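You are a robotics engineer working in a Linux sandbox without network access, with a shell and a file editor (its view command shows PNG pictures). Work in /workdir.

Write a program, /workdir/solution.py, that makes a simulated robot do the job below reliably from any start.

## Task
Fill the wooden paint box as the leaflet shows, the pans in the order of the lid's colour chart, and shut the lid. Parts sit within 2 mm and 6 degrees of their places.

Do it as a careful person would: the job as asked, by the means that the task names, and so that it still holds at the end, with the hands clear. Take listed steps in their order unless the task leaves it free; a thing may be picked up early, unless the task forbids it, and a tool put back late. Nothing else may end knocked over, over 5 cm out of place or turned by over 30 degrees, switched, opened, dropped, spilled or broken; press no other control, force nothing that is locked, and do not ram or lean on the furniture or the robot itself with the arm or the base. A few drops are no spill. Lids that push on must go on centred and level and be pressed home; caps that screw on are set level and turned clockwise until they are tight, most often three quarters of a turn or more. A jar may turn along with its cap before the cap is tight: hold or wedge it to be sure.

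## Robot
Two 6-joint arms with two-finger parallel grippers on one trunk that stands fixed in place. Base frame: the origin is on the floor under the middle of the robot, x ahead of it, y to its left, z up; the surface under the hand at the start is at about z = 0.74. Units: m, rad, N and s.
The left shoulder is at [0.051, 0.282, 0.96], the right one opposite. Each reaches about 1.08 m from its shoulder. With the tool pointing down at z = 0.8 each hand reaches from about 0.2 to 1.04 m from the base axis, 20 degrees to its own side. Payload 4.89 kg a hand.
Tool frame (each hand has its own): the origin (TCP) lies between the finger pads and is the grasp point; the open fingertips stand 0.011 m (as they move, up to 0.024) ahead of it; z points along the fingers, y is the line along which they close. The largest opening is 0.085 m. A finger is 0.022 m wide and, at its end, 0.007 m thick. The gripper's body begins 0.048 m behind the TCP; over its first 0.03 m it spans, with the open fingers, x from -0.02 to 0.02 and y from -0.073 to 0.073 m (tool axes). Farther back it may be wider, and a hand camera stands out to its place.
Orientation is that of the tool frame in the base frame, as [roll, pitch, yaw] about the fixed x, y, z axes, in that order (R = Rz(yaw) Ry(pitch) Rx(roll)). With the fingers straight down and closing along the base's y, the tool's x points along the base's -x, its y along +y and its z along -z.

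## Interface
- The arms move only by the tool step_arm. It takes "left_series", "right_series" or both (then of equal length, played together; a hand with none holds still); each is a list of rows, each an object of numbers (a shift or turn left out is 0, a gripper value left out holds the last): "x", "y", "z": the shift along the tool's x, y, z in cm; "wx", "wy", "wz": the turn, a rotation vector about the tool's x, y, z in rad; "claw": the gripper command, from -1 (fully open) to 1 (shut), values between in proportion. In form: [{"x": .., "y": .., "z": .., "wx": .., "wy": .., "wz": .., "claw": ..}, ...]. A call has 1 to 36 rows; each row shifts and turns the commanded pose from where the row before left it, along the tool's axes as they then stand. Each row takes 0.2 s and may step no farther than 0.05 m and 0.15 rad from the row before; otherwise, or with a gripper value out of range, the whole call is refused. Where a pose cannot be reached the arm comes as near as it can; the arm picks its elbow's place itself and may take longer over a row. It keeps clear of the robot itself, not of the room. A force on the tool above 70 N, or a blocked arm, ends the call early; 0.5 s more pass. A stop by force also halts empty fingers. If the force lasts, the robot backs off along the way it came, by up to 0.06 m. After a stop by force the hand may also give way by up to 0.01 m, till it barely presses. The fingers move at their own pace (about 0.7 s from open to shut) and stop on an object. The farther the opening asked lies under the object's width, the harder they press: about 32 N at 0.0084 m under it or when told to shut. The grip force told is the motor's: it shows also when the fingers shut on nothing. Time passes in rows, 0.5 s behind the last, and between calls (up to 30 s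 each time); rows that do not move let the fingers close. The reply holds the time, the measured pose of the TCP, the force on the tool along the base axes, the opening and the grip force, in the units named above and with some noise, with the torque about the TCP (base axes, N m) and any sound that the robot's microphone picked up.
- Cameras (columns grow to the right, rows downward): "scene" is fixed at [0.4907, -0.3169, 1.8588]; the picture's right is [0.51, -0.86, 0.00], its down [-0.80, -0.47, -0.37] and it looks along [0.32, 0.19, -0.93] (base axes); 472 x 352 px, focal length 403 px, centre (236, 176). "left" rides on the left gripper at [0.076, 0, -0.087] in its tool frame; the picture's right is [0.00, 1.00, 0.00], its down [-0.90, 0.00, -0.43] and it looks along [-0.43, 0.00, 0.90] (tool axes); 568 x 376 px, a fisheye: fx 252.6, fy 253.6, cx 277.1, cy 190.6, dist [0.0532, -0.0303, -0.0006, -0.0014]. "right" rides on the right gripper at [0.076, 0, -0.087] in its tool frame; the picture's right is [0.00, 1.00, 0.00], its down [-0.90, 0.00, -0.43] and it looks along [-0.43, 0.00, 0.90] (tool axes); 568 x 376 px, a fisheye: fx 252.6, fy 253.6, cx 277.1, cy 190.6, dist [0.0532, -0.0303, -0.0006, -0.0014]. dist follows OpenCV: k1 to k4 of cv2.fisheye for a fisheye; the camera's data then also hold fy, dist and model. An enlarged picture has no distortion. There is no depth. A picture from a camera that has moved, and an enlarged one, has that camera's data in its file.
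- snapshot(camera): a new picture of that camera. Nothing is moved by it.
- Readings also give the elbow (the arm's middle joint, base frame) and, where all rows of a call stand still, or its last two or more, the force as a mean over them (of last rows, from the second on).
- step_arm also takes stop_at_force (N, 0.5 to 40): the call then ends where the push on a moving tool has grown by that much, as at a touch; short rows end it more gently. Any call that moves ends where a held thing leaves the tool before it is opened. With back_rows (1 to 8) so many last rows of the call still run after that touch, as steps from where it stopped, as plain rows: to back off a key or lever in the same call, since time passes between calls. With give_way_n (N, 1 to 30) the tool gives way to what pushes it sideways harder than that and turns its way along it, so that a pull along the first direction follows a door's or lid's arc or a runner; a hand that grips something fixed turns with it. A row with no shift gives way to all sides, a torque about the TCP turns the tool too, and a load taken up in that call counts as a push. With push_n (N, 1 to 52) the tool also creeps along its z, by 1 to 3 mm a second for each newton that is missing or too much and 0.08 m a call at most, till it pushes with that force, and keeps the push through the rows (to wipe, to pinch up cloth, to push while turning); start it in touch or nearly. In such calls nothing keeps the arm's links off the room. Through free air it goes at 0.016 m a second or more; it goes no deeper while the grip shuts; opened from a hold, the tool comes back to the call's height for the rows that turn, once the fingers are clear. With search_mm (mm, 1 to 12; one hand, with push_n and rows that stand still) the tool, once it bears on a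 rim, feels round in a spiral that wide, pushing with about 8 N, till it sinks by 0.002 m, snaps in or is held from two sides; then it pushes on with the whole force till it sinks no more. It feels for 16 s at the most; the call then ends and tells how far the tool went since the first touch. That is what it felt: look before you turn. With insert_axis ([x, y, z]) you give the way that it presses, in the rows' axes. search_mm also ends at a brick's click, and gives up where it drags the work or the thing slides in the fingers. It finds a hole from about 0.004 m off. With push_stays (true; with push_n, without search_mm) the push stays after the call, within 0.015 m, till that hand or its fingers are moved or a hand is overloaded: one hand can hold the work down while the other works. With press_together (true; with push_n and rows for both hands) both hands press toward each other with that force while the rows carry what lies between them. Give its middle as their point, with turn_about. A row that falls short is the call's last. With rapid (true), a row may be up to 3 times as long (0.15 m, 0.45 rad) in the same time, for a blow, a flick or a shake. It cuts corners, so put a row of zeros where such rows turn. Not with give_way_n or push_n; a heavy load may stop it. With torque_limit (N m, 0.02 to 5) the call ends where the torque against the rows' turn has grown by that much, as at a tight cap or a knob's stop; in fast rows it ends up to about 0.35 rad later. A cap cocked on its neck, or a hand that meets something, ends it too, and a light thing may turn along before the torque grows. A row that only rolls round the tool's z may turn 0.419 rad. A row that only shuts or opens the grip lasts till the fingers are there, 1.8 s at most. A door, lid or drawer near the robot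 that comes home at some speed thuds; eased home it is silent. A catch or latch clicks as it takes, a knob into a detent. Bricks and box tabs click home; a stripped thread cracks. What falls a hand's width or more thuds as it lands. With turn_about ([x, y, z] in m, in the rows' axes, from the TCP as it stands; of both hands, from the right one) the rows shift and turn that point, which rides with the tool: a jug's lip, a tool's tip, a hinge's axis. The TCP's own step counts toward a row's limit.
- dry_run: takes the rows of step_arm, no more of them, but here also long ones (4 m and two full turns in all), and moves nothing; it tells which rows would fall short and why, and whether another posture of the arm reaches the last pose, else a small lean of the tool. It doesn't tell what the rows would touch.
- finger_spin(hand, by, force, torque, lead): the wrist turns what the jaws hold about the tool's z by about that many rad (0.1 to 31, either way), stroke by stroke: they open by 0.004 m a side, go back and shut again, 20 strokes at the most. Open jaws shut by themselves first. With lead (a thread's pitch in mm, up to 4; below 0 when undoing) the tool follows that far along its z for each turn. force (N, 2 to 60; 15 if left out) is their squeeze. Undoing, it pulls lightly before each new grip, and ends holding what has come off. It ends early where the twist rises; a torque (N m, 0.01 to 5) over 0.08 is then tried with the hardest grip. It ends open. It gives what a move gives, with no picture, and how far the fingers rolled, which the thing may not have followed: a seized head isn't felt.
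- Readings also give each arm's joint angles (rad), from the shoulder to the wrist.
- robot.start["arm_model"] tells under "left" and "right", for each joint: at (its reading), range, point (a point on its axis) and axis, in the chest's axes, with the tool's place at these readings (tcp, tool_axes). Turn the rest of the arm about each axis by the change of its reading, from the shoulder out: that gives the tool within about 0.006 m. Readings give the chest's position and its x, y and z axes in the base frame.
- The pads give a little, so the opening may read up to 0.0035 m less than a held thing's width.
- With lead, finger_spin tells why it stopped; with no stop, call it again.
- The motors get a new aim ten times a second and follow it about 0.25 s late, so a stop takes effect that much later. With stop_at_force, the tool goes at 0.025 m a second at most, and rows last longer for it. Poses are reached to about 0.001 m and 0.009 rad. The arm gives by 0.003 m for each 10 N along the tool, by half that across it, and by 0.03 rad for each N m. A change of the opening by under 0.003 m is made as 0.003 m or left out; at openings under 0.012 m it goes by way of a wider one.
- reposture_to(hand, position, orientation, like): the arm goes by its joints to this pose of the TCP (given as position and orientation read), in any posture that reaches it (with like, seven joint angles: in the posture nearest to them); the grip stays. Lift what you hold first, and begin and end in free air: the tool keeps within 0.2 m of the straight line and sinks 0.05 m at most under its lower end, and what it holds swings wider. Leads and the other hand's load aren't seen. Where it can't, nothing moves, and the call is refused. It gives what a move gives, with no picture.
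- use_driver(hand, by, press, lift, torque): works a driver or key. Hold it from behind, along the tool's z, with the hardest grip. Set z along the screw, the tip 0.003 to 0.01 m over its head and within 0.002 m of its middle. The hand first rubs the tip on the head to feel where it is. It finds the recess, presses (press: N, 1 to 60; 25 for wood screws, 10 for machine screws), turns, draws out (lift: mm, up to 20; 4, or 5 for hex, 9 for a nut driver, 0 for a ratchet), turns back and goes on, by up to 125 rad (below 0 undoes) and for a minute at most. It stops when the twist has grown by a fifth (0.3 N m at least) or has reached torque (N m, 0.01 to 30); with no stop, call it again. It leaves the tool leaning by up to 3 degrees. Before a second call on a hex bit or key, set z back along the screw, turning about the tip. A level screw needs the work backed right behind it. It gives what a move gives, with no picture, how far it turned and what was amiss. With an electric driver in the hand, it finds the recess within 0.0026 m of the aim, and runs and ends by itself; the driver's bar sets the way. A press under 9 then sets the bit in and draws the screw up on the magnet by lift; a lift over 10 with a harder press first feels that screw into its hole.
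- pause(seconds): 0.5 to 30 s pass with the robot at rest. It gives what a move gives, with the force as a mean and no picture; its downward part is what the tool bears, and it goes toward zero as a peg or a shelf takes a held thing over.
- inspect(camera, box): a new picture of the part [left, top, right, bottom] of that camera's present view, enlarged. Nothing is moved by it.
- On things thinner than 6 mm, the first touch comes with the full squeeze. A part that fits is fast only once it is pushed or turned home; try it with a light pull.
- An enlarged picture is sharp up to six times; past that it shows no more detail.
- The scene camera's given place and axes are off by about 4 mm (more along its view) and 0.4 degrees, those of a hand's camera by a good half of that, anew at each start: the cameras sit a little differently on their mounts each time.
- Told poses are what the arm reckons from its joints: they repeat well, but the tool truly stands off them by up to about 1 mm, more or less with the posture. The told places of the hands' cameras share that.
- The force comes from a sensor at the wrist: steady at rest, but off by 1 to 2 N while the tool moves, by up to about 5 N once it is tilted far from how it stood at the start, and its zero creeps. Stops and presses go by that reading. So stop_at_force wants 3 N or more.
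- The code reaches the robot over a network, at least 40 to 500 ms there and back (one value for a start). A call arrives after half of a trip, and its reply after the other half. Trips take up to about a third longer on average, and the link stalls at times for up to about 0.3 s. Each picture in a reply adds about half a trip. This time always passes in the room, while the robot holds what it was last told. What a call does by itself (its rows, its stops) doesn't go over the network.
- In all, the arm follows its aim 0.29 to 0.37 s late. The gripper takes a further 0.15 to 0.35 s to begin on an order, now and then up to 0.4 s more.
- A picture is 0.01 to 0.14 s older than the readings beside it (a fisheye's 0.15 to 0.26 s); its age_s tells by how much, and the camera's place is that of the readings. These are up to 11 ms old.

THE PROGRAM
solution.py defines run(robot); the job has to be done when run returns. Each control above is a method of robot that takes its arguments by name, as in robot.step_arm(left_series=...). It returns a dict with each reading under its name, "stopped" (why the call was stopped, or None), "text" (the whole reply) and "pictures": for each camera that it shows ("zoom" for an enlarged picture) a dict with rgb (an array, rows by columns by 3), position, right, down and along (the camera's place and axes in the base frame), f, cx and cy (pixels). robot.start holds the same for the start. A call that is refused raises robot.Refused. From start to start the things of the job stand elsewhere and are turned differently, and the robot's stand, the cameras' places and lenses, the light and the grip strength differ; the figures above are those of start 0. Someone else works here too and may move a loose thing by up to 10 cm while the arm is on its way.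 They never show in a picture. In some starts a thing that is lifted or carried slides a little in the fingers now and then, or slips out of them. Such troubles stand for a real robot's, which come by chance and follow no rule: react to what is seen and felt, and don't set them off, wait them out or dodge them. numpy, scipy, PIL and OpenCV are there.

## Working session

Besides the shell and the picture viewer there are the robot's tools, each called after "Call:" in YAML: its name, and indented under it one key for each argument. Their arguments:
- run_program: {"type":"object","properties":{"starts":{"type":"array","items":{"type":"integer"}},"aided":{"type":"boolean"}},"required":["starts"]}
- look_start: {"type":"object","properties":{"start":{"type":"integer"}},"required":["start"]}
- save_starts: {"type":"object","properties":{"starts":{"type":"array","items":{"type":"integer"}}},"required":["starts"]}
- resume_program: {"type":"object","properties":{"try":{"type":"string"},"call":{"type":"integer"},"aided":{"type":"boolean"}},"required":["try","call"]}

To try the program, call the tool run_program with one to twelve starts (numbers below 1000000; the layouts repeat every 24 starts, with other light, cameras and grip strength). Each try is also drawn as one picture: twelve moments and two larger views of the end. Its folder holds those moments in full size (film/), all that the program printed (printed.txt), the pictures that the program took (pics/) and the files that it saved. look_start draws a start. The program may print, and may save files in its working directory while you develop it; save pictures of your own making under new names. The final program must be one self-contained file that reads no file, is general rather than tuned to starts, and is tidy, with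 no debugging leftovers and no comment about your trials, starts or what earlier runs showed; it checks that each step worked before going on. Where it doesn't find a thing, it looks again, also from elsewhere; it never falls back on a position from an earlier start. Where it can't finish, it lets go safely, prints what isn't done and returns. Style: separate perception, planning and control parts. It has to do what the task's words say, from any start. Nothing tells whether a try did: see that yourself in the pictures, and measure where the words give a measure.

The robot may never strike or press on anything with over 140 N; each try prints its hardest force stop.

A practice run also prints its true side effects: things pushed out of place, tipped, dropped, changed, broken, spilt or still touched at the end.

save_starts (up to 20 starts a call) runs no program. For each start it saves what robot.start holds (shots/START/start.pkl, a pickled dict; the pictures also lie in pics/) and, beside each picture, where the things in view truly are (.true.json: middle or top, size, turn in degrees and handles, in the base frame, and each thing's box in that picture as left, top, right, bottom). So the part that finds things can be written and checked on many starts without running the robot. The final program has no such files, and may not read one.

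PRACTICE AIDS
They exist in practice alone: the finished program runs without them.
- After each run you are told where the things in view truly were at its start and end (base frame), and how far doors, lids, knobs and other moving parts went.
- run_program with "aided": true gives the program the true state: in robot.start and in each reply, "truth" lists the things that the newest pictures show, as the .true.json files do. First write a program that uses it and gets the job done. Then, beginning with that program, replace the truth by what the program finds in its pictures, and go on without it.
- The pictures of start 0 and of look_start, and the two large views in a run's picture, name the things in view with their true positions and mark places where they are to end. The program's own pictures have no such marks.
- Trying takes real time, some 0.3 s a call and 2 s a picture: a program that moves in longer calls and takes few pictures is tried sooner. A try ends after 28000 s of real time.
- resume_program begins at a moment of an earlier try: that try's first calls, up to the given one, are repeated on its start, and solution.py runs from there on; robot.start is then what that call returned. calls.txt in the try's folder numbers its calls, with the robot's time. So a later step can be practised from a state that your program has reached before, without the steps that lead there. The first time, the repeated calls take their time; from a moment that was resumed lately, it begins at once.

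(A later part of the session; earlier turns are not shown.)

```bash
cd /workdir && cat src/c_perception.py | head -330
```

```text
# ----------------------------------------------------------------------------
# Perception
# ----------------------------------------------------------------------------

class View:
    """A picture together with the camera that took it."""

    def __init__(self, picture, pose, balance, tool=None, hand=()):
        self.pose, self.eye, self.tool, self.hand = pose, place(pose), tool, list(hand)
        self.focal = np.array([picture["f"], picture.get("fy", picture["f"])])
        self.centre = np.array([picture["cx"], picture["cy"]])
        self.fisheye = picture["dist"] if picture.get("model") == "fisheye" else None
        self.rgb = (picture["rgb"] * balance).astype(np.float32)
        self.size = np.array(self.rgb.shape[1::-1])
        most, least = self.rgb.max(axis=2), self.rgb.min(axis=2)
        self.channels = {"light": most, "white": 2 * least - most}

    def without_hand(self):
        """The same view, for things that lie against the fingers and aren't hidden by them."""
        view = copy.copy(self)
        view.hand = []
        return view

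    def project(self, points):
        local = (points - self.eye) @ self.pose[:3, :3]
        radius = length(local[..., :2]) + 1e-12
        angle = np.minimum(np.arctan2(radius, local[..., 2]), 1.5)
        if self.fisheye is None:
            spread = np.tan(angle)
        else:
            spread = angle * np.polyval([*self.fisheye[::-1], 1], angle ** 2)
        return self.centre + self.focal * local[..., :2] * (spread / radius)[..., None]

    def frames(self, points):
        """Tells for each point whether it lies within the picture."""
        pixels = self.project(points)
        inside = ((pixels > 2) & (pixels < self.size - 3)).all(axis=-1)
        return inside if self.fisheye is None else inside & (length((pixels - self.centre) / self.focal) < 1.08)

    def sees(self, points, blockers=()):
        """Tells for each point whether it lies within the picture and isn't hidden."""
        seen = self.frames(points)
        for block in [*self.hand, *blockers]:
            seen[seen] = ~block.hides(self.eye, points[seen])
        return seen

    def sample(self, image, points):
        pixels = self.project(points).astype(np.float32)
        return cv2.remap(image, pixels[..., 0], pixels[..., 1], cv2.INTER_LINEAR,
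                         borderMode=cv2.BORDER_REPLICATE)

    def colour(self, points):
        return np.median(self.sample(self.rgb, points[None])[0], axis=0)

    def pixel_size(self, points):
        return length(points - self.eye) / self.focal[0]


def camera_pose(picture):
    axes = np.column_stack([picture["right"], picture["down"], picture["along"]])
    return frame(Rotation.from_matrix(axes).as_matrix(), picture["position"])


def white_balance(picture):
    """Gains that make the grey of the table and the walls neutral."""
    rgb = picture["rgb"].reshape(-1, 3).astype(float)
    grey = np.median(rgb[(rgb.min(axis=1) > 0.65 * rgb.max(axis=1)) & (rgb.min(axis=1) > 50)], axis=0)
    return grey.mean() / grey


# --- Outlines: the edges that a thing shows to an eye, in the thing's frame ---

# Points on edges, the edges' directions and the side that is darker in the channel.
# The form is "step", "either" (a step one way or the other) or "ridge" (a bright line).
Edges = namedtuple("Edges", "points along darker channel form")


def edges(pieces, channel, form="step"):
    return Edges(*(np.concatenate(column) for column in zip(*pieces)), channel, form)


def line(start, end, darker, spacing=1.5 * MM):
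    start, end = np.array(start, float), np.array(end, float)
    count = max(2, round(length(end - start) / spacing))
    points = start + np.outer((np.arange(count) + 0.5) / count, end - start)
    return points, np.tile(unit(end - start), (count, 1)), np.tile(darker, (count, 1))


def rectangle_sides(half_x, half_y, corner=2.5 * MM):
    """Start, end and outward direction of each side, short of the corners."""
    for s in (-1, 1):
        yield np.array([s * half_x, corner - half_y, 0]), np.array([s * half_x, half_y - corner, 0]), s * X
        yield np.array([corner - half_x, s * half_y, 0]), np.array([half_x - corner, s * half_y, 0]), s * Y


def circle(centre, radius, count=48):
    angles = np.arange(count) * 2 * np.pi / count
    outward = np.column_stack([np.cos(angles), np.sin(angles), 0 * angles])
    return centre + radius * outward, np.cross(Z, outward), -outward


def placed(outline, pose):
    """The outline of a thing that stands at this pose within another."""
    axes = pose[:3, :3].T
    return lambda eye: [group._replace(points=apply(pose, group.points), along=group.along @ axes,
                                       darker=group.darker @ axes) for group in outline(apply(inverse(pose), eye))]


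def box_outline(eye):
    mouths = [(well, 14.8 * MM, 20.8 * MM) for well in PAN_WELLS]
    mouths += [(OTHER_WELLS[WAX], 22.9 * MM, 13.9 * MM), (OTHER_WELLS[BRUSH], 88.5 * MM, 9.3 * MM)]
    pieces = [line(a + [*well, 0], b + [*well, 0], -out, 4 * MM)
              for well, half_x, half_y in mouths for a, b, out in rectangle_sides(half_x, half_y)]
    pieces += [line(a, b, out, 3 * MM) for a, b, out in rectangle_sides(*BOX.half[:2]) if out[1] <= 0]
    pieces.append(circle([*OTHER_WELLS[CUP], 0], 23.8 * MM, 36))
    return [edges(pieces, "light")]


def lid_outline(eye):
    """In a frame on the hinge: the edges along which the lid stands out from what is behind it."""
    lid, pieces = LID.moved(shift(y=-LID.half[1])), []
    for face, other in ((-Y, Z), (-Y, -Z), (X, Z), (X, -Z), (-X, Z), (-X, -Z)):
        middle = place(lid.pose) + (face + other) * lid.half
        if ((eye - middle) @ face) * ((eye - middle) @ other) < 0:
            half = np.cross(face, other) * (lid.half - 5 * MM)
            pieces.append(line(middle - half, middle + half, -unit(face + other), 4 * MM))
    return [edges(pieces, "white")]


def foot_edges(kind, eye, rounding):
    """The lower edges of those upright faces of a part that the eye sees well."""
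    half = np.array(kind.size) / 2
    return [rounded_edge(a - half[2] * Z, b - half[2] * Z, out, -Z, rounding, eye)
            for a, b, out in rectangle_sides(*half[:2]) if unit(eye - a) @ out > 0.15]


def rounded_edge(start, end, face, other_face, radius, eye):
    """The line along which a rounded edge between two faces bounds the thing for the eye."""
    grazed = unit(np.cross(end - start, eye - start))
    grazed *= np.sign(grazed @ (face + other_face))
    inset = radius * (grazed - face - other_face)
    return line(start + inset, end + inset, grazed)


def pan_outline(eye):
    half_x, half_y, top = np.array(PAN.size) / 2
    paint = [line(a + top * Z, b + top * Z, -out)
             for a, b, out in rectangle_sides(half_x - 1.35 * MM, half_y - 1.35 * MM, 1.5 * MM)]
    rim = [line(a + top * Z, b + top * Z, out) for a, b, out in rectangle_sides(half_x, half_y) if (eye - a) @ out < 0]
    return [edges(paint, "white"), edges(rim + foot_edges(PAN, eye, 0.5 * MM), "white")]


def wax_outline(eye):
    half_x, half_y, top = np.array(WAX.size) / 2
    rounding = 1.8 * MM
    upper = [rounded_edge(a + top * Z, b + top * Z, out, Z, rounding, eye)
             for a, b, out in rectangle_sides(half_x, half_y) if unit(eye - a) @ out <= 0.15]
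    return [edges(upper + foot_edges(WAX, eye, rounding), "white")]


def cup_outline(eye):
    radius, _, top = np.array(CUP.size) / 2
    points, along, inward = circle((1.2 * MM - top) * Z, radius - MM)
    at_rim = points + (eye - points) * (top - points[:, 2:]) / (eye[2] - points[:, 2:])
    shown = length(at_rim[:, :2]) < radius - 3 * MM
    return [edges([circle(top * Z, radius - 0.5 * MM, 72)], "light", "ridge"),
            edges([(points[shown], along[shown], -inward[shown])], "light", "either")]


def brush_outline(eye):
    across = unit(np.cross(eye, X))
    up = np.cross(X, across)

    def sides(profile, spacing):
        return [line((x0 * X + s * r0 * across) * MM, (x1 * X + s * r1 * across) * MM, -s * across, spacing)
                for (x0, r0), (x1, r1) in zip(profile, profile[1:]) for s in (-1, 1)]

    def band(x, radius, darker):
        middle = (x * X + radius * up) * MM
        return line(middle - 2 * MM * across, middle + 2 * MM * across, darker, 0.4 * MM)

    handle = sides([(-78, 6.7), (22, 6.7)], 5 * MM) + [band(-85, 5 if eye[0] > -0.085 else -5, X)]
    head = sides([(60, 4.6), (66, 4.9), (72, 4.3), (78, 2.8), (82, 1.4)], 1.5 * MM)
    return [edges(handle, "light"), edges(head + [band(33.6, 5, -X), band(58.5, 4.5, X)], "white")]


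def finger_outline(width):
    tip, pieces = tip_reach(width), []
    for s in (-1, 1):
        y = s * (width / 2 - 0.1 * MM)
        pieces += [line([-5 * MM, y, tip], [5 * MM, y, tip], -Z, 0.5 * MM),
                   line([-0.011, y, tip - 0.006], [-0.011, y, tip - 0.03], X, MM),
                   line([0.0101, y + s * MM, tip - 0.0021], [0.0101, y + s * 5 * MM, tip - 0.0021], -Z, 0.3 * MM)]
    return [edges(pieces, "light")]


def leaflet_outline(eye):
    sheet = turn(-SHEET_SLOPE * Y) @ shift(SHEET_HEIGHT / 2)
    return [edges([line(apply(sheet, a), apply(sheet, b), sheet[:3, :3] @ out, 8 * MM)
                   for a, b, out in rectangle_sides(SHEET_HEIGHT / 2, SHEET_WIDTH / 2)], "light")]


OUTLINES = {PAN: pan_outline, WAX: wax_outline, CUP: cup_outline, BRUSH: brush_outline}


def upper_outline(kind):
    """What shows of a part's outline in a well too, which hides its foot and is as dark as the brush."""
    def outline(eye):
        groups = OUTLINES[kind](eye)
        if kind is BRUSH:
            return [groups[0]._replace(channel="white", form="either"), groups[1]]
        return [Edges(*(column[(group.points[:, 2] > 0) | (kind is CUP)] for column in group[:3]), *group[3:])
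                for group in groups]
    return outline


# --- Fitting an outline to a picture ---

# support: the share of the visible outline that lies on edges; shown: the share that is visible.
Fit = namedtuple("Fit", "pose support shown")


def find_edges(view, pose, group, reach, blockers):
    """For each visible point: the point, the way across its edge, and how far off the picture's edge is."""
    points = apply(pose, group.points)
    seen = view.sees(points, blockers)
    if not seen.any():
        return np.empty((0, 3)), np.empty((0, 3)), np.empty(0)
    points, axes = points[seen], pose[:3, :3]
    across = unit(np.cross(group.along[seen] @ axes.T, points - view.eye))
    across *= np.sign((across * (group.darker[seen] @ axes.T)).sum(axis=1))[:, None]
    step = np.median(view.pixel_size(points)) / 2
    reach = max(reach, 3 * step)
    count = int(reach / step) + 4
    offsets = np.arange(-count, count + 1) * step
    probes = points[:, None] + offsets[:, None] * across[:, None]
    profile = view.sample(view.channels[group.channel], probes)
    if group.form == "ridge":
        sigma = max(1.5, 0.35 * MM / step)
        strength = -gaussian_filter1d(profile, sigma, axis=1, order=2, mode="nearest") * sigma ** 2
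    else:
        strength = -gaussian_filter1d(profile, 1.5, axis=1, order=1, mode="nearest")
    if group.form == "either":
        strength = np.abs(strength)
    strength /= view.sample(view.channels["light"], probes).mean(axis=1, keepdims=True) + 20
    before, here, after = strength[:, :-2], strength[:, 1:-1], strength[:, 2:]
    peaks = np.where((here >= before) & (here > after) & (here > 0.012), here, 0)
    best = (np.arange(len(points)),
            (np.sqrt(peaks) * np.exp(-0.5 * (offsets[1:-1] / reach) ** 2)).argmax(axis=1))
    bend = np.minimum(before[best] - 2 * here[best] + after[best], -1e-9)
    found = offsets[1:-1][best[1]] + step * (before[best] - after[best]) / (2 * bend)
    return group.points[seen], across @ axes, np.where(peaks[best] > 0, found, np.nan)


def fit(views, outline, guess, slack, reach, blockers=()):
    """Moves an outline from the guess onto the pictures' edges, which are within reach of it.

    slack is how far the guess may be off: along, then about, each of the thing's axes.
    """
    stiffness = 1 / (np.array(slack) + 1e-6) ** 2
    pixel = max(view.pixel_size(place(guess)) for view in views)
    tolerance = max(0.45 * MM, 0.9 * pixel)
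    moved, pose = np.zeros(6), guess
    for span in (*np.geomspace(reach, 1.5 * tolerance, 4), 1.5 * tolerance):
        groups = [(view, group) for view in views for group in outline(apply(inverse(pose), view.eye))]
        found = [find_edges(view, pose, group, span, blockers) for view, group in groups]
        points, across, offsets = (np.concatenate(column) for column in zip(*found))
        valid = np.isfinite(offsets)
        if valid.sum() < 8:
            return Fit(guess, 0.0, 0.0)
        slopes = np.hstack([across, np.cross(points, across)])[valid]
        change = np.zeros(6)
        for scale in np.geomspace(2 * span, max(span / 3, tolerance), 6):
            errors = offsets[valid] - slopes @ change
            weighted = slopes.T / (tolerance * (1 + (errors / scale) ** 2)) ** 2
            change = np.linalg.solve(weighted @ slopes + np.diag(stiffness),
                                     weighted @ offsets[valid] - stiffness * moved)
        moved += change
        pose = pose @ shift(*change[:3]) @ turn(change[3:])
    return Fit(pose, (np.abs(errors) < tolerance).sum() / len(points),
               len(points) / sum(len(group.points) for _, group in groups))


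def level_slack(distance, angle):
    return distance, distance, 0, 0, 0, angle


def free_slack(distance, angle):
    return (distance,) * 3 + (angle,) * 3


# --- Searching a plane for an outline ---

class Plan:
    """A picture redrawn on a square of a plane, as if seen from straight above that."""

    def __init__(self, view, plane, radius, cell, blockers=()):
        self.plane, self.cell = plane, cell
        count = cv2.getOptimalDFTSize(int(2 * radius / cell))
        steps = (np.arange(count) - count / 2) * cell
        self.points = apply(plane, steps[:, None, None] * X + steps[None, :, None] * Y)
        coarse = view.sees(self.points[1::3, 1::3], blockers).astype(np.float32)
        self.seen = cv2.resize(coarse, (count, count)) > 0.9
        blur = 0.4 * cell / view.pixel_size(place(plane)) + 0.01
        stack = cv2.GaussianBlur(np.dstack(list(view.channels.values())), (0, 0), blur)
        self.channels = dict(zip(view.channels, cv2.split(view.sample(stack, self.points))))

    def directions(self, channel, signed):
        """The way to the darker side at each cell as a complex number, near 1 long on an edge."""
        smooth = cv2.GaussianBlur(self.channels[channel], (0, 0), 0.7)
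        along_x, along_y = np.gradient(smooth)
        slope = -(along_x + 1j * along_y)
        faint = 0.025 * (cv2.blur(self.channels["light"], (15, 15)) + 20)
        ways = slope / np.hypot(np.abs(slope), faint) * self.seen
        return ways if signed else ways * slope / (np.abs(slope) + 1e-6)

    def scores(self, group, angles):
        """For each angle, how many of the edges' points match around each cell."""
        signed = group.form == "step"
        spectrum = fft.fft2(self.directions(group.channel, signed).astype(np.complex64))
        spots, ways = (column[:, 0] + 1j * column[:, 1] for column in (group.points / self.cell, group.darker))
        for spin in np.exp(1j * angles):
            stencil, cells = np.zeros(self.seen.shape, np.complex64), np.round(spots * spin)
            np.add.at(stencil, (cells.real.astype(int), cells.imag.astype(int)), (ways * spin) ** (1 if signed else 2))
            yield fft.ifft2(spectrum * fft.fft2(stencil).conj()).real

    def matches(self, groups, period, least, most):
        """The scores and poses of the edges' best matches on the plane, at most so many."""
        radii = length(np.vstack([group.points[:, :2] for group in groups])) / self.cell
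```

```bash
cd /workdir && cat src/c_perception.py | tail -n +331
```

```text
        angles = np.linspace(0, period, max(1, round(period * radii.max() / 2.5)), endpoint=False)
        best, best_angle = np.zeros((2, *self.seen.shape), np.float32)
        for angle, *scores in zip(angles, *(self.scores(group, angles) for group in groups)):
            score = sum(scores) / len(radii)
            best_angle[score > best] = angle
            best = np.maximum(best, score)
        rows, columns = np.nonzero((best >= cv2.dilate(best, np.ones((9, 9)))) & (best > least))
        cells = sorted(zip(rows, columns), key=lambda cell: -best[cell])[:most]
        return [(best[cell], frame(self.plane[:3, :3], self.points[cell]) @ turn(best_angle[cell] * Z))
                for cell in cells]


def patch(half_x, half_y, z=0.0):
    return np.array([(x, y, z) for x in np.linspace(-half_x, half_x, 5) for y in np.linspace(-half_y, half_y, 5)])


def footprint(view, height):
    """The level plane at this height, centred where the view shows the most of it."""
    ahead = view.pose[:3, 2] if view.tool is None else unit(view.pose[:3, 2] - 0.4 * view.pose[:3, 1])
    x, y, _ = view.eye + ahead * (height - view.eye[2]) / min(ahead[2], -0.3)
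    return shift(x, y, height)


# --- The room and the box ---

def calibrated_mount(view, width):
    """The camera's true pose in the tool's frame, from where the fingertips show; None if they don't."""
    slack = free_slack(4 * MM, 0.1 * DEG)
    found = fit([view.without_hand()], lambda eye: finger_outline(width), view.tool, slack, 7 * MM)
    return inverse(found.pose) @ view.pose if found.support > 0.75 else None


def table_edge(views, normal, candidates, stretch):
    """Of the candidate positions along the normal, that of the straight border of the table."""
    points = TABLE * Z + candidates[:, None, None] * normal + np.linspace(*stretch, 40)[:, None] * (X + Y - normal)
    total, count = np.zeros(len(candidates)), np.full(len(candidates), 15.0)
    for view in views:
        before, after = (view.sample(view.channels["white"], points + s * 0.008 * normal) for s in (-1, 1))
        seen = view.sees(points)
        total += (np.tanh((after - before) / 12) * seen).sum(axis=1)
        count += seen.sum(axis=1)
    return candidates[np.abs(total / count).argmax()]


def table_borders(views):
    """The x of the table's front edge and of the wall behind it, and the y of the wall to its right."""
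    return (table_edge(views, X, np.arange(0.3, 0.6, 0.004), (-0.4, 0.4)),
            table_edge(views, X, np.arange(1.1, 1.4, 0.004), (0.0, 0.5)),
            table_edge(views, Y, np.arange(-1.0, -0.6, 0.004), (0.5, 0.9)))


def find_leaflet(views):
    """The pose at which the sheet's border stands out best in all the views; None if it doesn't."""
    group, = leaflet_outline(None)
    points, darker = group.points[::4], group.darker[::4]

    def best_of(xs, ys, angles, gap):
        origins = np.array([(x, y, TABLE) for x in xs for y in ys])
        choices = []
        for angle in angles:
            spin = turn(angle * Z)
            border = origins[:, None] + apply(spin, points)
            total, count = 0, 20
            for view in views:
                inner, outer = (view.sample(view.channels["light"], border + s * gap * apply(spin, darker))
                                for s in (-1, 1))
                seen = view.frames(border) & (np.minimum(inner, outer) > 45)
                total += (np.tanh((inner - outer) / 25) * seen).sum(axis=1)
                count += seen.sum(axis=1)
            best = (total / count).argmax()
            choices.append(((total / count)[best], *origins[best, :2], angle))
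        return max(choices)

    _, x, y, angle = best_of(np.arange(0.8, 1.15, 0.015), np.arange(-0.7, 0.5, 0.02),
                             np.arange(-20, 21, 5) * DEG, 0.012)
    near = np.arange(-0.02, 0.021, 0.004)
    score, x, y, angle = best_of(x + near, y + near, angle + np.arange(-4, 5) * DEG, 0.005)
    return shift(x, y, TABLE) @ turn(angle * Z) if score > 0.3 else None


def find_box(views, contents=()):
    """The pose of the open box, anywhere in the views; contents are blocks in its frame."""
    fits = []
    for view in views:
        plan = Plan(view, footprint(view, BOX_TOP), 0.4, 2.5 * MM)
        for _, guess in plan.matches(box_outline(None), 2 * np.pi, 0.08, 4):
            blockers = [LID.moved(lid_pose(guess, LID_OPEN))] + [block.moved(guess) for block in contents]
            found = fit([view], box_outline, guess, level_slack(0.01, 3 * DEG), 4 * MM, blockers)
            if found.support > 0.6 and found.shown > 0.3:
                fits.append((found.support * found.shown / view.pixel_size(place(guess)), found.pose))
    return max(fits, key=lambda entry: entry[0])[1] if fits else None


def fit_box(view, world, blockers=()):
    """The exact pose of the box near where it is known to stand; None if it isn't there."""
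    contents = [placed(OUTLINES[part.kind], part.seat) for part in world.parts if part.seated and part.kind is PAN]
    blockers = [*blockers, world.lid_block(), *(block.grown(-MM) for block in world.part_blocks())]

    def outline(eye):
        return [group for each in (box_outline, *contents) for group in each(eye)]

    slack = 5 * MM, 5 * MM, 0.5 * MM, 0.1 * DEG, 0.1 * DEG, 2 * DEG
    found = max((fit([view], outline, world.box, slack, reach, blockers) for reach in (2 * MM, 6 * MM)),
                key=lambda found: found.support)
    return found.pose if found.support > 0.55 else None


def lid_angle(view, box):
    """How far the lid stands open; None if it doesn't show.

    The box has the outline of a shut lid, so of angles that fit alike the wider one counts.
    """
    def opening(found):
        return -turn_vector(inverse(hinge) @ found.pose)[0]

    hinge = box @ shift(y=BOX.half[1])
    fits = [fit([view], lid_outline, hinge @ turn(-angle * DEG * X), (MM, MM, 0, 5 * DEG, 0, 0.5 * DEG), 7 * MM)
            for angle in range(0, 131, 5)]
    best = max(fits, key=lambda found: found.support * min(found.shown / 0.3, 1) + 0.2 * opening(found))
    return opening(best) if best.support > 0.5 else None


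def chart_colours(views, box, angle):
    """The colour of each spot of the lid's chart, lit so that the card is white; NaN where none is seen."""
    lid = lid_pose(box, angle)
    colours, sharpness = np.full((len(PAN_WELLS), 3), np.nan), np.zeros(len(PAN_WELLS))
    for i, (x, y) in enumerate(PAN_WELLS):
        spot = apply(lid @ shift(x, -y, CHART_DEPTH), patch(5 * MM, 9 * MM))
        card = apply(lid @ shift(x, -0.017, CHART_DEPTH), patch(8 * MM, 4 * MM))
        for view in views:
            facing = unit(spot[12] - view.eye) @ lid[:3, 2]
            detail = facing / view.pixel_size(spot[12])
            if facing > 0.4 and detail > sharpness[i] and view.sees(np.vstack([spot, card])).all():
                colours[i], sharpness[i] = view.colour(spot) * 235 / (view.colour(card).mean() + 1), detail
    return colours


def paint_distances(colour):
    """How unlike each of the paints a colour is; its lightness counts for little."""
    def features(rgb):
        rgb = np.asarray(rgb, float) + 4
        return np.r_[rgb / rgb.sum(), 0.12 * np.log(rgb.max())]
    return np.array([length(features(colour) - features(paint)) for paint in PAINTS.values()])


def read_chart(views, box, angle):
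    """The names of the paints in the order of the wells; None if the chart can't be read."""
    colours = chart_colours(views, box, angle)
    if np.isnan(colours).any():
        return None
    distances = np.array([paint_distances(colour) for colour in colours])
    spots, paints = linear_sum_assignment(distances)
    return [list(PAINTS)[i] for i in paints] if distances[spots, paints].mean() < 0.12 else None


# --- The parts ---

Sighting = namedtuple("Sighting", "name pose quality")


def identify(view, kind, pose):
    """The name of the part that shows at this pose; None if it doesn't look like one of its kind."""
    def colour(x, half_x, half_y):
        return view.colour(apply(pose @ shift(x), patch(half_x, half_y, kind.size[2] / 2)))

    half_x, half_y, top = np.array(kind.size) / 2
    around = np.vstack([line(a, b, out, 5 * MM)[0] for a, b, out in rectangle_sides(half_x + 0.012, half_y + 0.012)])
    ground = view.colour(apply(pose, around))
    if kind is PAN:
        rim = np.vstack([line(a, b, out)[0] for a, b, out in rectangle_sides(half_x - 0.7 * MM, half_y - 0.7 * MM)])
        white, paint = view.colour(apply(pose, rim + top * Z)), colour(0, 7 * MM, 12 * MM)
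        distances = paint_distances(paint * 215 / max(white.max(), 1.8 * ground.min(), 1))
        if distances.min() < 0.16 and white.min() > 0.45 * white.max() and white.min() > 0.7 * ground.min():
            return list(PAINTS)[distances.argmin()] + " pan"
    elif kind is WAX:
        face = colour(0, 15 * MM, 7 * MM)
        if face.min() > 0.75 * face.max() and face.min() > 1.3 * ground.min():
            return kind.name
    elif kind is CUP:
        inside = colour(0, 13 * MM, 13 * MM)
        if inside.min() > 0.65 * inside.max() and inside.max() > 0.45 * ground.max():
            return kind.name
    else:
        handle, ferrule, hair = (view.colour(apply(pose @ shift(x), patch(half, 2 * MM, 4 * MM)))
                                 for x, half in ((0, 0.025), (0.046, 0.008), (0.067, 0.004)))
        if hair[0] > 1.6 * hair[2] and ferrule.min() > 1.3 * handle.min() and handle[0] < 1.3 * handle[2] + 6:
            return kind.name
    return None


def matches_on(view, kind, floor, radius, blockers, most):
    """The scores and poses of what looks like a part of this kind standing on a plane."""
    groups = OUTLINES[kind](10 * Z)[:2 if kind is BRUSH else 1]
    rise = groups[0].points[:, 2].mean()
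    cell = np.clip(view.pixel_size(place(floor)), MM, 1.5 * MM) * (1.7 if kind is BRUSH else 1)
    plan = Plan(view, floor @ shift(z=kind.size[2] / 2 + rise), radius + kind.size[0] / 2, cell, blockers)
    return [(score, pose @ shift(z=-rise)) for score, pose in plan.matches(groups, kind.period, 0.3, most)]


def sightings_at(view, kind, guesses, blockers):
    """The parts of a kind that show near these poses."""
    for guess in guesses:
        found = fit([view], OUTLINES[kind], guess, level_slack(4 * MM, 8 * DEG * (kind is not CUP)), 2.5 * MM, blockers)
        name = identify(view, kind, found.pose) if found.support > 0.55 and found.shown > 0.55 else None
        if name:
            quality = found.support ** 2 * found.shown / (view.pixel_size(place(found.pose)) + MM)
            yield Sighting(name, found.pose, quality)


def find_parts(view, world):
    """The parts that a view shows standing on the table."""
    floor, radius, blockers = footprint(view, TABLE), min(0.3, 1.1 * (view.eye[2] - TABLE)), world.blockers()
    for kind in KINDS:
        matches = matches_on(view, kind, floor, radius, blockers, 14 if kind is PAN else 8)
        yield from sightings_at(view, kind, [pose for _, pose in matches], blockers)


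def find_again(view, world, part):
    """The exact pose of a part that lies about where it was; None if it doesn't."""
    kind, blockers = part.kind, world.tall_blocks()
    matches = matches_on(view, kind, part.pose @ shift(z=-kind.size[2] / 2), 0.035, blockers, 5)
    for sighting in distinct(sightings_at(view, kind, [part.pose] + [pose for _, pose in matches], blockers)):
        if sighting.name == part.name:
            return nearest_alike(kind, sighting.pose, part.pose)
    return None


def find_fallen(views, world, part):
    """The pose of a part that lies askew or on other things near where it was last seen; None if it doesn't show.

    The views have to be from several sides.
    """
    kind, blockers, guesses = part.kind, world.tall_blocks(), []
    tilts = leans(8) if kind is BRUSH else leans(15, 30, 45)
    for view, lean, height in itertools.product(views, tilts, (-0.015, 0, 0.015, 0.03, 0.045)):
        floor = shift(*part.last_seen[:2], TABLE) @ turn(lean) @ shift(z=height)
        if unit(view.eye - place(floor)) @ floor[:3, 2] > 0.6:
            guesses += [(score, pose) for score, pose in matches_on(view, kind, floor, 0.07, blockers, 8)
                        if 0 < place(pose)[2] - TABLE < 0.055 and identify(view, kind, pose) == part.name]
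    slack = np.array(free_slack(8 * MM, 12 * DEG)) * [1, 1, 1, kind is not BRUSH, 1, kind is not CUP]
    blockers += [block.grown(-MM) for block in world.part_blocks(part)]
    fits = []
    for _, guess in sorted(guesses, key=lambda guess: -guess[0])[:40]:
        facing = [view for view in views if unit(view.eye - place(guess)) @ guess[:3, 2] > 0.3]
        if len(facing) > 1:
            found = fit(facing, upper_outline(kind), guess, slack, 5 * MM, blockers)
            if found.shown > 0.5 and any(identify(view, kind, found.pose) == part.name for view in facing):
                fits.append(found)
    best = max(fits, key=lambda found: found.support, default=Fit(None, 0, 0))
    return best.pose if best.support > 0.6 else None


def distinct(sightings):
    """The best sighting of each part and at each place."""
    kept = []
    for sighting in sorted(sightings, key=lambda sighting: -sighting.quality):
        if all(sighting.name != other.name and length(place(sighting.pose) - place(other.pose)) > 0.018
               for other in kept):
            kept.append(sighting)
    return kept


def fit_held(view, kind, grasp):
    """The pose in the tool's frame of the part between the fingers; None if it doesn't show there."""
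    def fit_from(x, z, pitch):
        guess = view.tool @ held @ shift(x * MM, 0, z * MM) @ turn(pitch * DEG * Y)
        return fit([bare], OUTLINES[kind], guess, slack, 3 * MM)

    bare, held = view.without_hand(), inverse(grasp.tool)
    if kind is CUP:
        held = held @ turn(heading(grasp.tool @ DOWN) * Z)
    slack = np.array([4 * MM, 0.3 * MM, 2 * MM, 0.3 * DEG, 4 * DEG, 2 * DEG])
    slack *= {CUP: (1, 1, 1, 1, 1, 0), BRUSH: (1, 1, 0.1, 0, 0.2, 0.2)}.get(kind, 1)
    found = fit_from(0, 0, 0)
    if found.support < 0.85:
        slides = itertools.product((-5, 0, 5), (-5, -2), (-24, -16, -8, -3, 0, 3, 8, 16, 24))
        best = max(itertools.starmap(fit_from, slides), key=lambda found: found.support)
        found = best if best.support > found.support + 0.1 else found
    slide = inverse(view.tool) @ found.pose @ inverse(held)
    return slide @ inverse(grasp.tool) if found.support > 0.45 else None


def sits_well(view, world, box, part):
    """Tells whether a part shows level and at its place in its well."""
    seat, kind = box @ part.seat, part.kind
    blockers = [world.lid_block(), *(block.grown(-MM) for block in world.part_blocks(part))]
    slack = level_slack(3 * MM, 4 * DEG * (kind is not CUP))
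    found = fit([view], upper_outline(kind), seat, slack, 2.5 * MM, blockers)
    off = inverse(seat) @ found.pose
    return found.support > 0.6 and length(place(off)) < 1.6 * MM and abs(heading(off)) < 4 * DEG


def overlooked(view, world, cells):
    """Those of the places on the table at which the view wouldn't show a part well."""
    around = cells[:, None] + 0.018 * np.array([X, -X, Y, -Y])
    shown = view.sees(around, world.tall_blocks()).all(axis=1)
    return cells[~(shown & (view.pixel_size(cells) < 1.8 * MM) & (unit(view.eye - cells)[:, 2] > 0.55))]
```

```bash
cd /workdir && cat src/d_planning.py
```

```text
# ----------------------------------------------------------------------------
# Planning
# ----------------------------------------------------------------------------

# --- The arms ---

UPPER_ARM, FOREARM, WRIST_ASIDE, WRIST_AHEAD, WRIST_TO_TCP = 0.425, 0.392, 0.134, 0.1, 0.242
LEAST_BEND, MOST_BEND, MOST_ROLL = 0.2, 2.65, 2.95

# bend: the elbow's angle; roll: the last joint's; links: the middles of balls that cover forearm and wrist.
Posture = namedtuple("Posture", "reached bend roll links")
LINK_RADIUS = 0.047


def shoulder(side):
    return np.array([0.06, 0.42 * SIDES[side], 0.96])


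def parked(side):
    return shift(0.4, 0.42 * SIDES[side], 1.0) @ DOWN


def outward(side, point):
    """The level direction from an arm's base to a point."""
    return unit((point - shoulder(side)) * [1, 1, 0])


def posture(side, tools):
    """How an arm stands, elbow up and wrist outward, at each of the tool's poses."""
    pointing = tools[:, :3, 2]
    wrist = place(tools) - WRIST_TO_TCP * pointing
    x, y, _ = (wrist - shoulder(side)).T
    bearing = np.arctan2(y, x) + SIDES[side] * np.arcsin(np.minimum(WRIST_ASIDE / np.hypot(x, y), 1))
    leftward = np.column_stack([-np.sin(bearing), np.cos(bearing), 0 * bearing])
    ahead = unit(np.cross(pointing, leftward))
    aside = SIDES[side] * leftward
    corner = wrist - WRIST_AHEAD * ahead
    end = corner + WRIST_ASIDE * aside
    span = length(end - shoulder(side))
    bend = np.arccos(np.clip((span ** 2 - UPPER_ARM ** 2 - FOREARM ** 2) / (2 * UPPER_ARM * FOREARM), -1, 1))
    rise = np.arctan2(FOREARM * np.sin(bend), UPPER_ARM + FOREARM * np.cos(bend))[:, None]
    straight = unit(end - shoulder(side))
    elbow = shoulder(side) + UPPER_ARM * (np.cos(rise) * straight + np.sin(rise) * np.cross(straight, leftward))
    roll = np.arctan2((tools[:, :3, 1] * ahead).sum(axis=1), -(tools[:, :3, 0] * ahead).sum(axis=1))
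    rods = [(elbow, end, 12), (end + 0.025 * aside, corner, 6), (corner - 0.025 * ahead, wrist, 5),
            (wrist - 0.02 * pointing, wrist + 0.07 * pointing, 4)]
    links = np.concatenate([np.linspace(a, b, count, axis=1) for a, b, count in rods], axis=1)
    return Posture((bend > LEAST_BEND) & (bend < MOST_BEND) & (np.abs(roll) < MOST_ROLL), bend, roll, links)


def stance(side, tool):
    """A tool's pose as place, spin about the vertical and lean; these interpolate within the joints' limits."""
    pointing = tool[:3, 2]
    lean = unit(np.cross(-Z, pointing)) * np.arccos(np.clip(-pointing[2], -1, 1))
    x, y, _ = outward(side, place(tool))
    straight = np.arctan2(y, x) + 0.2 * SIDES[side]
    spin = straight + wrap(heading(turn(-lean) @ tool @ DOWN) - straight)
    if abs(spin - straight) > 2 and (spin - straight) * posture(side, tool[None]).roll[0] > 0:
        spin -= np.sign(spin - straight) * 2 * np.pi
    return np.r_[place(tool), spin, lean[:2]]


def tools_at(stances):
    leans = Rotation.from_rotvec(np.column_stack([stances[:, 4:], np.zeros(len(stances))]))
    tools = np.tile(np.eye(4), (len(stances), 1, 1))
    tools[:, :3, :3] = (leans * Rotation.from_rotvec(stances[:, 3:4] * Z)).as_matrix() @ DOWN[:3, :3]
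    tools[:, :3, 3] = stances[:, :3]
    return tools


def between(start, end, step, turn_step):
    """The tool's poses after the first stance up to the second, no farther apart than the steps."""
    way = end - start
    count = int(max(length(way[:3]) / step, (abs(way[3]) + length(way[4:])) / turn_step)) + 1
    return tools_at(np.linspace(start, end, count + 1)[1:])


def surface_points(block, spacing):
    """Points along the edges of a block."""
    steps = [np.linspace(-1, 1, int(2 * half / spacing) + 2) for half in block.half]
    grid = np.array(list(itertools.product(*steps)))
    return apply(block.pose, grid[(np.abs(grid) == 1).sum(axis=1) >= 2] * block.half)


@functools.lru_cache(maxsize=None)
def hand_points(millimetres):
    return np.vstack([surface_points(block, 9 * MM if place(block.pose)[2] > -0.015 else 25 * MM)
                      for block in hand_blocks(millimetres * MM)])


# --- Free space ---

class Space:
    """The room that one arm has while the other one is parked."""

    FAR = 0.04
    LOW_GAP, TALL_GAP = 1.5 * MM, 4 * MM
    LOW_TRANSIT, TALL_TRANSIT = 12 * MM, 22 * MM

    def __init__(self, world, side, without=None, lid=True):
        self.side, self.box = side, world.box
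        other = -SIDES[side]
        self.low = world.part_blocks(without) + [
            BOX.moved(shift(z=-MM) @ world.box), Block.spanning((0, 2), (-2, 2), (0, TABLE - MM))]
        self.tall = world.tall_blocks()[0 if lid else 1:] + [
            Block.spanning((world.back - 0.01, 3), (-2, 2), (0, 2)),
            Block.spanning((0, 2), (-2, world.right + 0.01), (0, 2)),
            Block.spanning((-0.2, 0.47), (0.33 * other, 0.62 * other), (0.96, 1.4))]

    def gaps(self, tools, width, load=None):
        """The arm's posture, and the least distance from low and from tall things, at each pose."""
        arm = posture(self.side, tools)
        points = hand_points(round(width / MM))
        if load is not None:
            points = np.vstack([points, surface_points(load, 12 * MM)])
        cloud = points @ tools[:, :3, :3].transpose(0, 2, 1) + place(tools)[:, None]

        def nearest(blocks):
            gap = np.full(len(tools), self.FAR)
            for block in blocks:
                extent = np.abs(block.pose[:3, :3]) @ block.half + self.FAR
                close = np.nonzero(block.distance(place(tools)) < 0.19)[0]
                rows, columns = np.nonzero((np.abs(cloud[close] - place(block.pose)) < extent).all(axis=-1))
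                np.minimum.at(gap, close[rows], block.distance(cloud[close[rows], columns]))
            return gap

        links = np.min([block.distance(arm.links).min(axis=1) for block in self.tall], axis=0) - LINK_RADIUS
        return arm, nearest(self.low), np.minimum(nearest(self.tall), links)

    def cost(self, tools, width, load=None):
        """How awkward these poses are for the arm; infinite if it can't take them all."""
        tools = np.array(tools)
        if not posture(self.side, tools).reached.all():
            return np.inf
        arm, low, tall = self.gaps(tools, width, load)
        if low.min() < self.LOW_GAP or tall.min() < self.TALL_GAP:
            return np.inf
        return 25 * max(0.6 - arm.bend.min(), 0) ** 2 + 80 * max(0.02 - tall.min(), 0) + 0.1 * np.abs(arm.roll).max()

    def waypoints(self, start, goal):
        """Stances that a route may pass: round the box, and near and above both of its ends."""
        ends = np.array([start, goal])
        places = [apply(self.box, [x, y, 0]) for x in (-0.24, 0, 0.24) for y in (-0.14, -0.02, 0.13, 0.31)]
        places += [end[:3] - back * outward(self.side, end[:3]) for end in ends for back in (0, 0.12, 0.25)]
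        found = [start, goal]
        for end, tool in zip(ends, tools_at(ends)):
            found += [end + np.r_[move, 0, 0, 0] for move in (0.03 * Z, -0.05 * tool[:3, 2], -0.12 * tool[:3, 2])]
            found += [end + np.r_[s * 0.07 * self.box[:3, i], 0, 0, 0] for i in (0, 1) for s in (-1, 1)]
        for point, height in itertools.product(places, (0.83, 1.0)):
            share = length(point[:2] - start[:2]) / (length(point[:2] - ends[:, :2]).sum() + 1e-9)
            away = np.cross(outward(self.side, point), Z)[:2]
            for spin in {round(start[3] + part * (goal[3] - start[3]), 1) for part in (share, round(share))}:
                options = np.array([np.r_[point[:2], height, spin, lean * away] for lean in (0, 0.25, 0.5)])
                found += list(options[posture(self.side, tools_at(options)).bend > 0.55][:1])
        return np.array(found)

    def route(self, start, goal, width, load=None):
        """The poses of a clear way from start to goal, kept low under a load; None if there is none."""
        nodes = self.waypoints(stance(self.side, start), stance(self.side, goal))
        _, low_ends, tall_ends = self.gaps(np.array([start, goal]), width, load)

        def roomy(tools):
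            arm, low, tall = self.gaps(tools, width, load)
            ease = 0.15 * length(place(tools)[:, None] - np.array([place(start), place(goal)])) - 2 * MM
            return ((arm.bend > 0.8 * LEAST_BEND) & (arm.bend < MOST_BEND) & (np.abs(arm.roll) < MOST_ROLL + 0.05)
                    & (low >= np.minimum((low_ends + ease).min(axis=1), self.LOW_TRANSIT))
                    & (tall >= np.minimum((tall_ends + ease).min(axis=1), self.TALL_TRANSIT)))

        nodes = np.vstack([nodes[:2], nodes[2:][roomy(tools_at(nodes[2:]))]])
        apart = nodes[:, None] - nodes
        costs = length(apart[..., :3]) + 0.03 * length(apart[..., 3:]) + 0.01
        if load is not None:
            costs *= 1 + 12 * np.maximum(np.maximum(nodes[:, None, 2], nodes[:, 2]) - 0.85, 0)
        came_from, queue = {}, [(0.0, 0.0, 0, 0)]
        while queue and 1 not in came_from:
            _, spent, node, parent = heapq.heappop(queue)
            if node in came_from or not all(roomy(between(nodes[parent], nodes[node], step, 9 * step)).all()
                                            for step in (0.06, 0.015)):
                continue
            came_from[node] = parent
            for other in set(range(len(nodes))) - set(came_from):
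                total = spent + costs[node, other]
                heapq.heappush(queue, (total + costs[other, 1], total, other, node))
        if 1 not in came_from:
            return None
        poses, node = [], 1
        while node:
            leg = list(between(nodes[came_from[node]], nodes[node], 0.04 if load is None else 0.025, 0.14))
            poses, node = leg + leg[-1:] + poses, came_from[node]
        return poses


# --- Grasps ---

PAD_CORNER, PAD_FLAT = 5 * MM, 6 * MM
STAND_OFF, HOVER, MOST_DROP = 0.045, 0.014, 0.003

# tool: its pose in the part's frame; width: the part's between the pads; opening: the fingers' on the way in.
Grasp = namedtuple("Grasp", "tool width opening cost")
# spot: where on the table the part is put down for a new grasp; None if it goes into its well.
Transfer = namedtuple("Transfer", "side grasp seat spot cost")


def make_grasp(kind, spin, tilt, depth, play, cost=0.0):
    """A grasp from above; the tool is spun about the part's z and tilted about the line between the pads."""
    long, wide, high = kind.size
    width = wide if kind is CUP else wide * abs(np.cos(spin)) + long * abs(np.sin(spin))
    pivot = high / 2 - depth + PAD_CORNER + PAD_FLAT * abs(np.sin(tilt))
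    tool = shift(z=pivot) @ turn(spin * Z) @ turn(-tilt * Y) @ DOWN @ shift(z=PAD_CORNER - tip_reach(width))
    return Grasp(tool, width, width + 2 * play, cost + (tilt / (18 * DEG)) ** 2)


def holds(kind, depth):
    """How deep the fingers go, with how much play, and at what cost: the usual way and those for tight places."""
    return [(depth, 6 * MM, 0), (depth, 3 * MM, 1.2), (8.5 * MM if kind is BRUSH else 5.5 * MM, 3 * MM, 4)]


@functools.lru_cache(maxsize=None)
def seating_grasps(kind):
    """The grasps with which a part goes into its well, the handiest first."""
    spins = range(0, 360, 15 if kind is CUP else 180)
    return sorted((make_grasp(kind, spin * DEG, tilt * DEG, *hold) for spin in spins for tilt in range(-35, 36, 5)
                   for hold in holds(kind, kind.grip_depth)), key=lambda grasp: grasp.cost)


@functools.lru_cache(maxsize=None)
def fetching_grasps(kind):
    """The grasps with which a part can be fetched out of an awkward place, the handiest first."""
    grasps = []
    for spin in range(0, 360, {BRUSH: 180, CUP: 15}.get(kind, 5)):
        skew = 0 if kind is CUP else abs(wrap(spin, 90))
        tilts = (0, 10, 20, 30, 38, 45, 50) if spin % 15 == 0 else (45, 50)
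        grasps += [make_grasp(kind, spin * DEG, tilt * DEG, depth, play, cost + 3 * (skew > 0) + skew / 10)
                   for tilt in {*tilts, *np.negative(tilts)} for depth, play, cost in holds(kind, 11 * MM)]
    return sorted(grasps, key=lambda grasp: grasp.cost)


def approach(tool):
    """The poses on the way in to a grasp, from where the hand looks at the part."""
    return [tool @ shift(z=-back) for back in np.linspace(STAND_OFF, 0, 4)]


def lift(tool, kind, pose):
    """The poses on the way out with a part; out of a well it goes straight up."""
    up = shift(z=kind.well_depth + 0.012 if place(pose)[2] > BOX_TOP - 0.005 else 0.004) @ tool
    return [up @ shift(z=-back) for back in np.linspace(0, 0.04, 3)]


def descent(tool, height):
    """The poses on the way down to where a part of this height may be let go."""
    return [shift(z=up) @ tool for up in np.linspace(height + HOVER, MOST_DROP, 3)]


def pick_cost(space, kind, pose, grasp):
    tool = pose @ grasp.tool
    cost = space.cost(approach(tool), grasp.opening)
    if cost < np.inf:
        cost = max(cost, space.cost(lift(tool, kind, pose), grasp.width))
    return cost


def release_opening(width):
    return width + 7 * MM


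def put_cost(space, kind, target, grasp):
    return space.cost(descent(target @ grasp.tool, kind.size[2]), release_opening(grasp.width))


def seats(part):
    """The poses in the box's frame that all put a part rightly into its well."""
    step = part.kind.period or 15 * DEG
    return [part.seat @ turn(angle * Z) for angle in np.arange(0, 2 * np.pi - 1e-6, step)]


class Seating:
    """Tells for one part which seat suits a grasp best."""

    def __init__(self, world, part):
        self.kind, self.box, self.seats, self.costs = part.kind, world.box, seats(part), {}
        self.spaces = {side: Space(world, side, part) for side in SIDES}

    def cost(self, side, grasp, seat):
        key = side, (np.round(seat @ grasp.tool, 4) + 0.0).tobytes()
        if key not in self.costs:
            self.costs[key] = put_cost(self.spaces[side], self.kind, self.box @ seat, grasp)
        return self.costs[key]

    def transfer(self, side, grasp):
        seat = min(self.seats, key=lambda seat: self.cost(side, grasp, seat))
        return Transfer(side, grasp, seat, None, grasp.cost + self.cost(side, grasp, seat))


def best_pick(world, part, pose, grasps, complete, most=np.inf):
    """The cheapest transfer that begins with one of the grasps at this pose; None if none costs less than most.

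    complete makes a transfer of an arm and a grasp.
    """
    spaces, best = {side: Space(world, side, part) for side in SIDES}, None
    for grasp, side in itertools.product(grasps, SIDES):
        if grasp.cost >= most:
            break
        across = (pose @ grasp.tool)[:3, 0]
        cost = 2 * sum(arm == side and tool[:3, 0] @ across > 0.95 for arm, tool in part.misses)
        cost += pick_cost(spaces[side], part.kind, pose, grasp)
        if cost + grasp.cost < most:
            transfer = complete(side, grasp)
            if cost + transfer.cost < most:
                best, most = transfer._replace(cost=cost + transfer.cost), cost + transfer.cost
    return best


def plan_seating(world, part):
    """How one arm can take a part from where it lies straight into its well; None if neither can."""
    return best_pick(world, part, part.pose, seating_grasps(part.kind), Seating(world, part).transfer)


def free_spots(world, part, near):
    """Places on the table with room all round for a part while the lid is open, the handiest first."""
    room = part.kind.size[0] / 2 + 0.04
    spots = np.array([(x, y, TABLE + part.kind.size[2] / 2) for x in np.arange(world.front + 0.03 + room, 0.9, 0.03)
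                      for y in np.arange(max(world.right + 0.28, -0.45), 0.42, 0.03)])
    opened = replace(world, lid=LID_OPEN)
    for block in world.part_blocks(part) + [BOX.moved(world.box)]:
        spots = spots[block.distance(spots) > room]
    for block in opened.tall_blocks():
        spots = spots[np.minimum(block.distance(spots), block.distance(spots + 0.15 * Z)) > room + 0.04]
    return spots[np.argsort(length(spots - near) + 0.7 * length(spots - place(world.box)) + spots[:, 0])]


def plan_spot(world, part, side, grasp, pose):
    """Where on the table an arm can put a part that is now at this pose, so that it can be seated from there."""
    opened, space, fresh = replace(world, lid=LID_OPEN), Space(world, side, part), replace(part, misses=[])
    opened.parts = [other for other in world.parts if other is not part]
    seating, grasps = Seating(opened, fresh), seating_grasps(part.kind)
    most = 2 + min(seating.transfer(arm, each).cost for arm in SIDES for each in grasps)
    for spot in free_spots(world, part, place(pose))[:150]:
        choices = []
        for angle in np.arange(-6, 6) * 30 * DEG:
            target = shift(*spot) @ turn((heading(pose) + angle) * Z)
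            choices.append((put_cost(space, part.kind, target, grasp) + 0.1 * abs(angle), target))
        for cost, target in sorted(choices, key=lambda choice: choice[0])[:1 if part.kind is CUP else None]:
            if cost < 2 and best_pick(opened, fresh, target, grasps, seating.transfer, most):
                return target
    return None


def plan_fetch(world, part):
    """How one arm can take a part to a place from which it can be seated; None if neither can."""
    fetch = best_pick(world, part, part.pose, fetching_grasps(part.kind),
                      lambda side, grasp: Transfer(side, grasp, None, None, grasp.cost))
    spot = fetch and plan_spot(world, part, fetch.side, fetch.grasp, part.pose)
    return None if spot is None else fetch._replace(spot=spot)


def plan_transfer(world, part):
    """The next move for a part, or None; it goes into its well only while the lid is wide open."""
    return world.lid > LID_OPEN - 10 * DEG and plan_seating(world, part) or plan_fetch(world, part)


def lid_for(world, part):
    """The angle at which the lid has to stand so that a part can be taken handily; None if none helps."""
    best, most = None, np.inf
    for angle, trouble in ((LID_OPEN, 0), (LID_UPRIGHT, 8), (LID_FORWARD, 14)):
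        transfer = plan_transfer(replace(world, lid=angle), part) if trouble < most else None
        if transfer and transfer.cost + trouble < most:
            best, most = angle, transfer.cost + trouble
    return best


# --- The lid ---

LID_BITE, LID_PLAY = 10 * MM, 10 * MM

Swing = namedtuple("Swing", "side tools widths")


def cage(box, angle, along, lean, tilt, flipped):
    """The tool's pose and opening that take the lid's free edge loosely between the fingers.

    lean tips the tool about the hinge's direction, tilt about the line between its pads.
    """
    slant = angle - np.pi / 2 + lean
    edge = apply(lid_pose(np.eye(4), angle), [(along, -LID.half[1], z) for z in (0, 2 * LID.half[2])])
    axes = turn(lean * X)
    across, up = axes[:3, 1], axes[:3, 2]
    level = (edge @ up).min() - LID_BITE - 0.7 * LID_PLAY * abs(np.tan(slant))
    cuts = np.r_[edge @ across, edge @ across - (edge @ up - level) * np.tan(slant)]
    width = np.ptp(cuts) + LID_PLAY
    pivot = along * X + (cuts.min() + cuts.max()) / 2 * across + (level + PAD_CORNER + PAD_FLAT * abs(np.sin(tilt))) * up
    hold = turn(-tilt * Y) @ turn(flipped * np.pi * Z) @ DOWN @ shift(z=PAD_CORNER - tip_reach(min(width, WIDE_OPEN)))
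    return box @ shift(*pivot) @ axes @ hold, width


def swing_for(world, side, angles, *hold):
    """A swing of the lid through these angles with one hold on it, and its cost."""
    tools, widths = zip(*(cage(world.box, angle, *hold) for angle in angles))
    swing = Swing(side, [tools[0] @ shift(z=-STAND_OFF), *tools, tools[-1] @ shift(z=-STAND_OFF)],
                  [widths[0], *widths, widths[-1]])
    if max(widths) > WIDE_OPEN or not posture(side, np.array(swing.tools)).reached.all():
        return swing, np.inf
    space, cost = Space(world, side, lid=False), 0.0
    for tool, width, angle in zip(swing.tools, swing.widths, [angles[0], *angles, angles[-1]]):
        lid, points = LID.moved(lid_pose(world.box, angle)), hand_points(round(width / MM))
        body = apply(tool, points[points[:, 2] < -0.03])
        if lid.distance(body).min() < 8 * MM or lid.distance(posture(side, tool[None]).links).min() < 0.06:
            return swing, np.inf
        cost = max(cost, space.cost([tool], width))
    return swing, cost


def plan_swings(world, goal):
    """Ways to lead the lid to an angle, the best first. Near shut the fingers have to let it go."""
    found = []
    goal = min(goal + np.sign(goal - world.lid) * LID_PLAY / (4 * LID.half[1]), LID_OPEN)
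    for side, along, lean, tilt, flipped in itertools.product(
            SIDES, (-0.085, -0.045, 0.045, 0.085), np.arange(-20, 31, 10) * DEG, np.arange(-30, 31, 15) * DEG, (0, 1)):
        last = max(goal, 45 * DEG - lean, 20 * DEG)
        hold = along, lean, tilt, flipped
        ends = [cage(world.box, angle, *hold)[0] for angle in (world.lid, last)]
        if posture(side, np.array(ends)).reached.all():
            cost = swing_for(world, side, np.linspace(world.lid, last, 5), *hold)[1]
            slant = max(world.lid, last) - np.pi / 2 + lean
            cost += (tilt / (18 * DEG)) ** 2 + (slant / (35 * DEG)) ** 2 + 3 * (last - goal) + 5 * abs(along)
            found.append((cost, side, last, hold))
    for cost, side, last, hold in sorted(found):
        if cost < np.inf:
            angles = np.linspace(world.lid, last, 2 + int(abs(world.lid - last) / (2.5 * DEG)))
            swing, cost = swing_for(world, side, angles, *hold)
            if cost < np.inf:
                yield swing


# --- Places to look from, and to press at ---

def survey_poses(side, leaflet):
    """Poses high above the table from which an arm's camera takes in its half of it."""
    depths = [(0.58, 0.0), (0.76, 0.1), (0.88, 0.35)]
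    outer, inner = {"left": (0.32, 0.06), "right": (-0.42, -0.18)}[side]
    tools = [shift(x, y, 0.99) @ turn(-tilt * Y) @ DOWN
             for y, way in ((outer, depths), (inner, depths[::-1])) for x, tilt in way]
    return [tool for tool in tools if leaflet is None or leaflet_blocks(leaflet)[0].distance(place(tool)) > 0.06]


def table_cells(world):
    """Places all over the table at which the top of a loose part may be."""
    cells = np.array([(x, y, TABLE + 0.016) for x in np.arange(world.front + 0.03, world.back - 0.1, 0.02)
                      for y in np.arange(max(world.right + 0.05, -0.7), 0.6, 0.02)])
    for block in [BOX.moved(world.box), *leaflet_blocks(world.leaflet)]:
        cells = cells[block.distance(cells) > 0.025]
    return cells


def aimed_poses(point, distance):
    """Poses of the tool that point at a spot from this distance, and how far each leans."""
    stances = np.array([np.r_[point, spin * DEG, lean[:2]] for lean in leans(15, 30, 45) for spin in range(0, 360, 45)])
    return tools_at(stances) @ shift(z=-distance), length(stances[:, 4:])


def handiest(world, tools, costs, width, arms):
    """Those of the poses that an arm can take, each with that arm; arms tells where each tool is now."""
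    found = []
    for side, now in arms.items():
        arm, roll = posture(side, tools), posture(side, now[None]).roll
        total = (costs + 25 * np.maximum(0.6 - arm.bend, 0) ** 2 + 0.15 * np.abs(arm.roll - roll)
                 + 1.5 * length(place(tools) - place(now)))
        found += [(total[i], side, i) for i in np.nonzero(arm.reached & (total < np.inf))[0]]
    for _, side, i in sorted(found):
        _, low, tall = Space(world, side).gaps(tools[i:i + 1], width)
        if min(low[0], tall[0]) > 0.02:
            yield side, tools[i]


def plan_looks(world, points, arms, facing=Z):
    """Arms and poses from which a hand's camera sees points on a face turned that way, the best first."""
    middle = points.mean(axis=0)
    tools, slants = (np.concatenate(column) for column in zip(*(aimed_poses(middle, far) for far in (0.12, 0.22))))
    eyes = place(tools @ hand_blocks(WIDE_OPEN)[-1].pose)
    squarely = unit(eyes - middle) @ facing
    costs = (slants / (25 * DEG)) ** 2 + 8 * (1 - squarely) + 5 * length(eyes - middle)
    for block in world.tall_blocks():
        costs[block.hides(eyes[:, None], points).any(axis=1) | (squarely < 0.58)] = np.inf
    return handiest(world, tools, costs, WIDE_OPEN, arms)


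def plan_presses(world, point, arms):
    """Arms and poses from which the shut fingertips go straight down onto a point, the best first."""
    tools, slants = aimed_poses(point + 0.03 * Z, tip_reach(0))
    return handiest(world, tools, (slants / (20 * DEG)) ** 2, 0, arms)


def lowest_point(tool, width):
    return apply(tool, hand_points(round(width / MM)))[:, 2].min()
```

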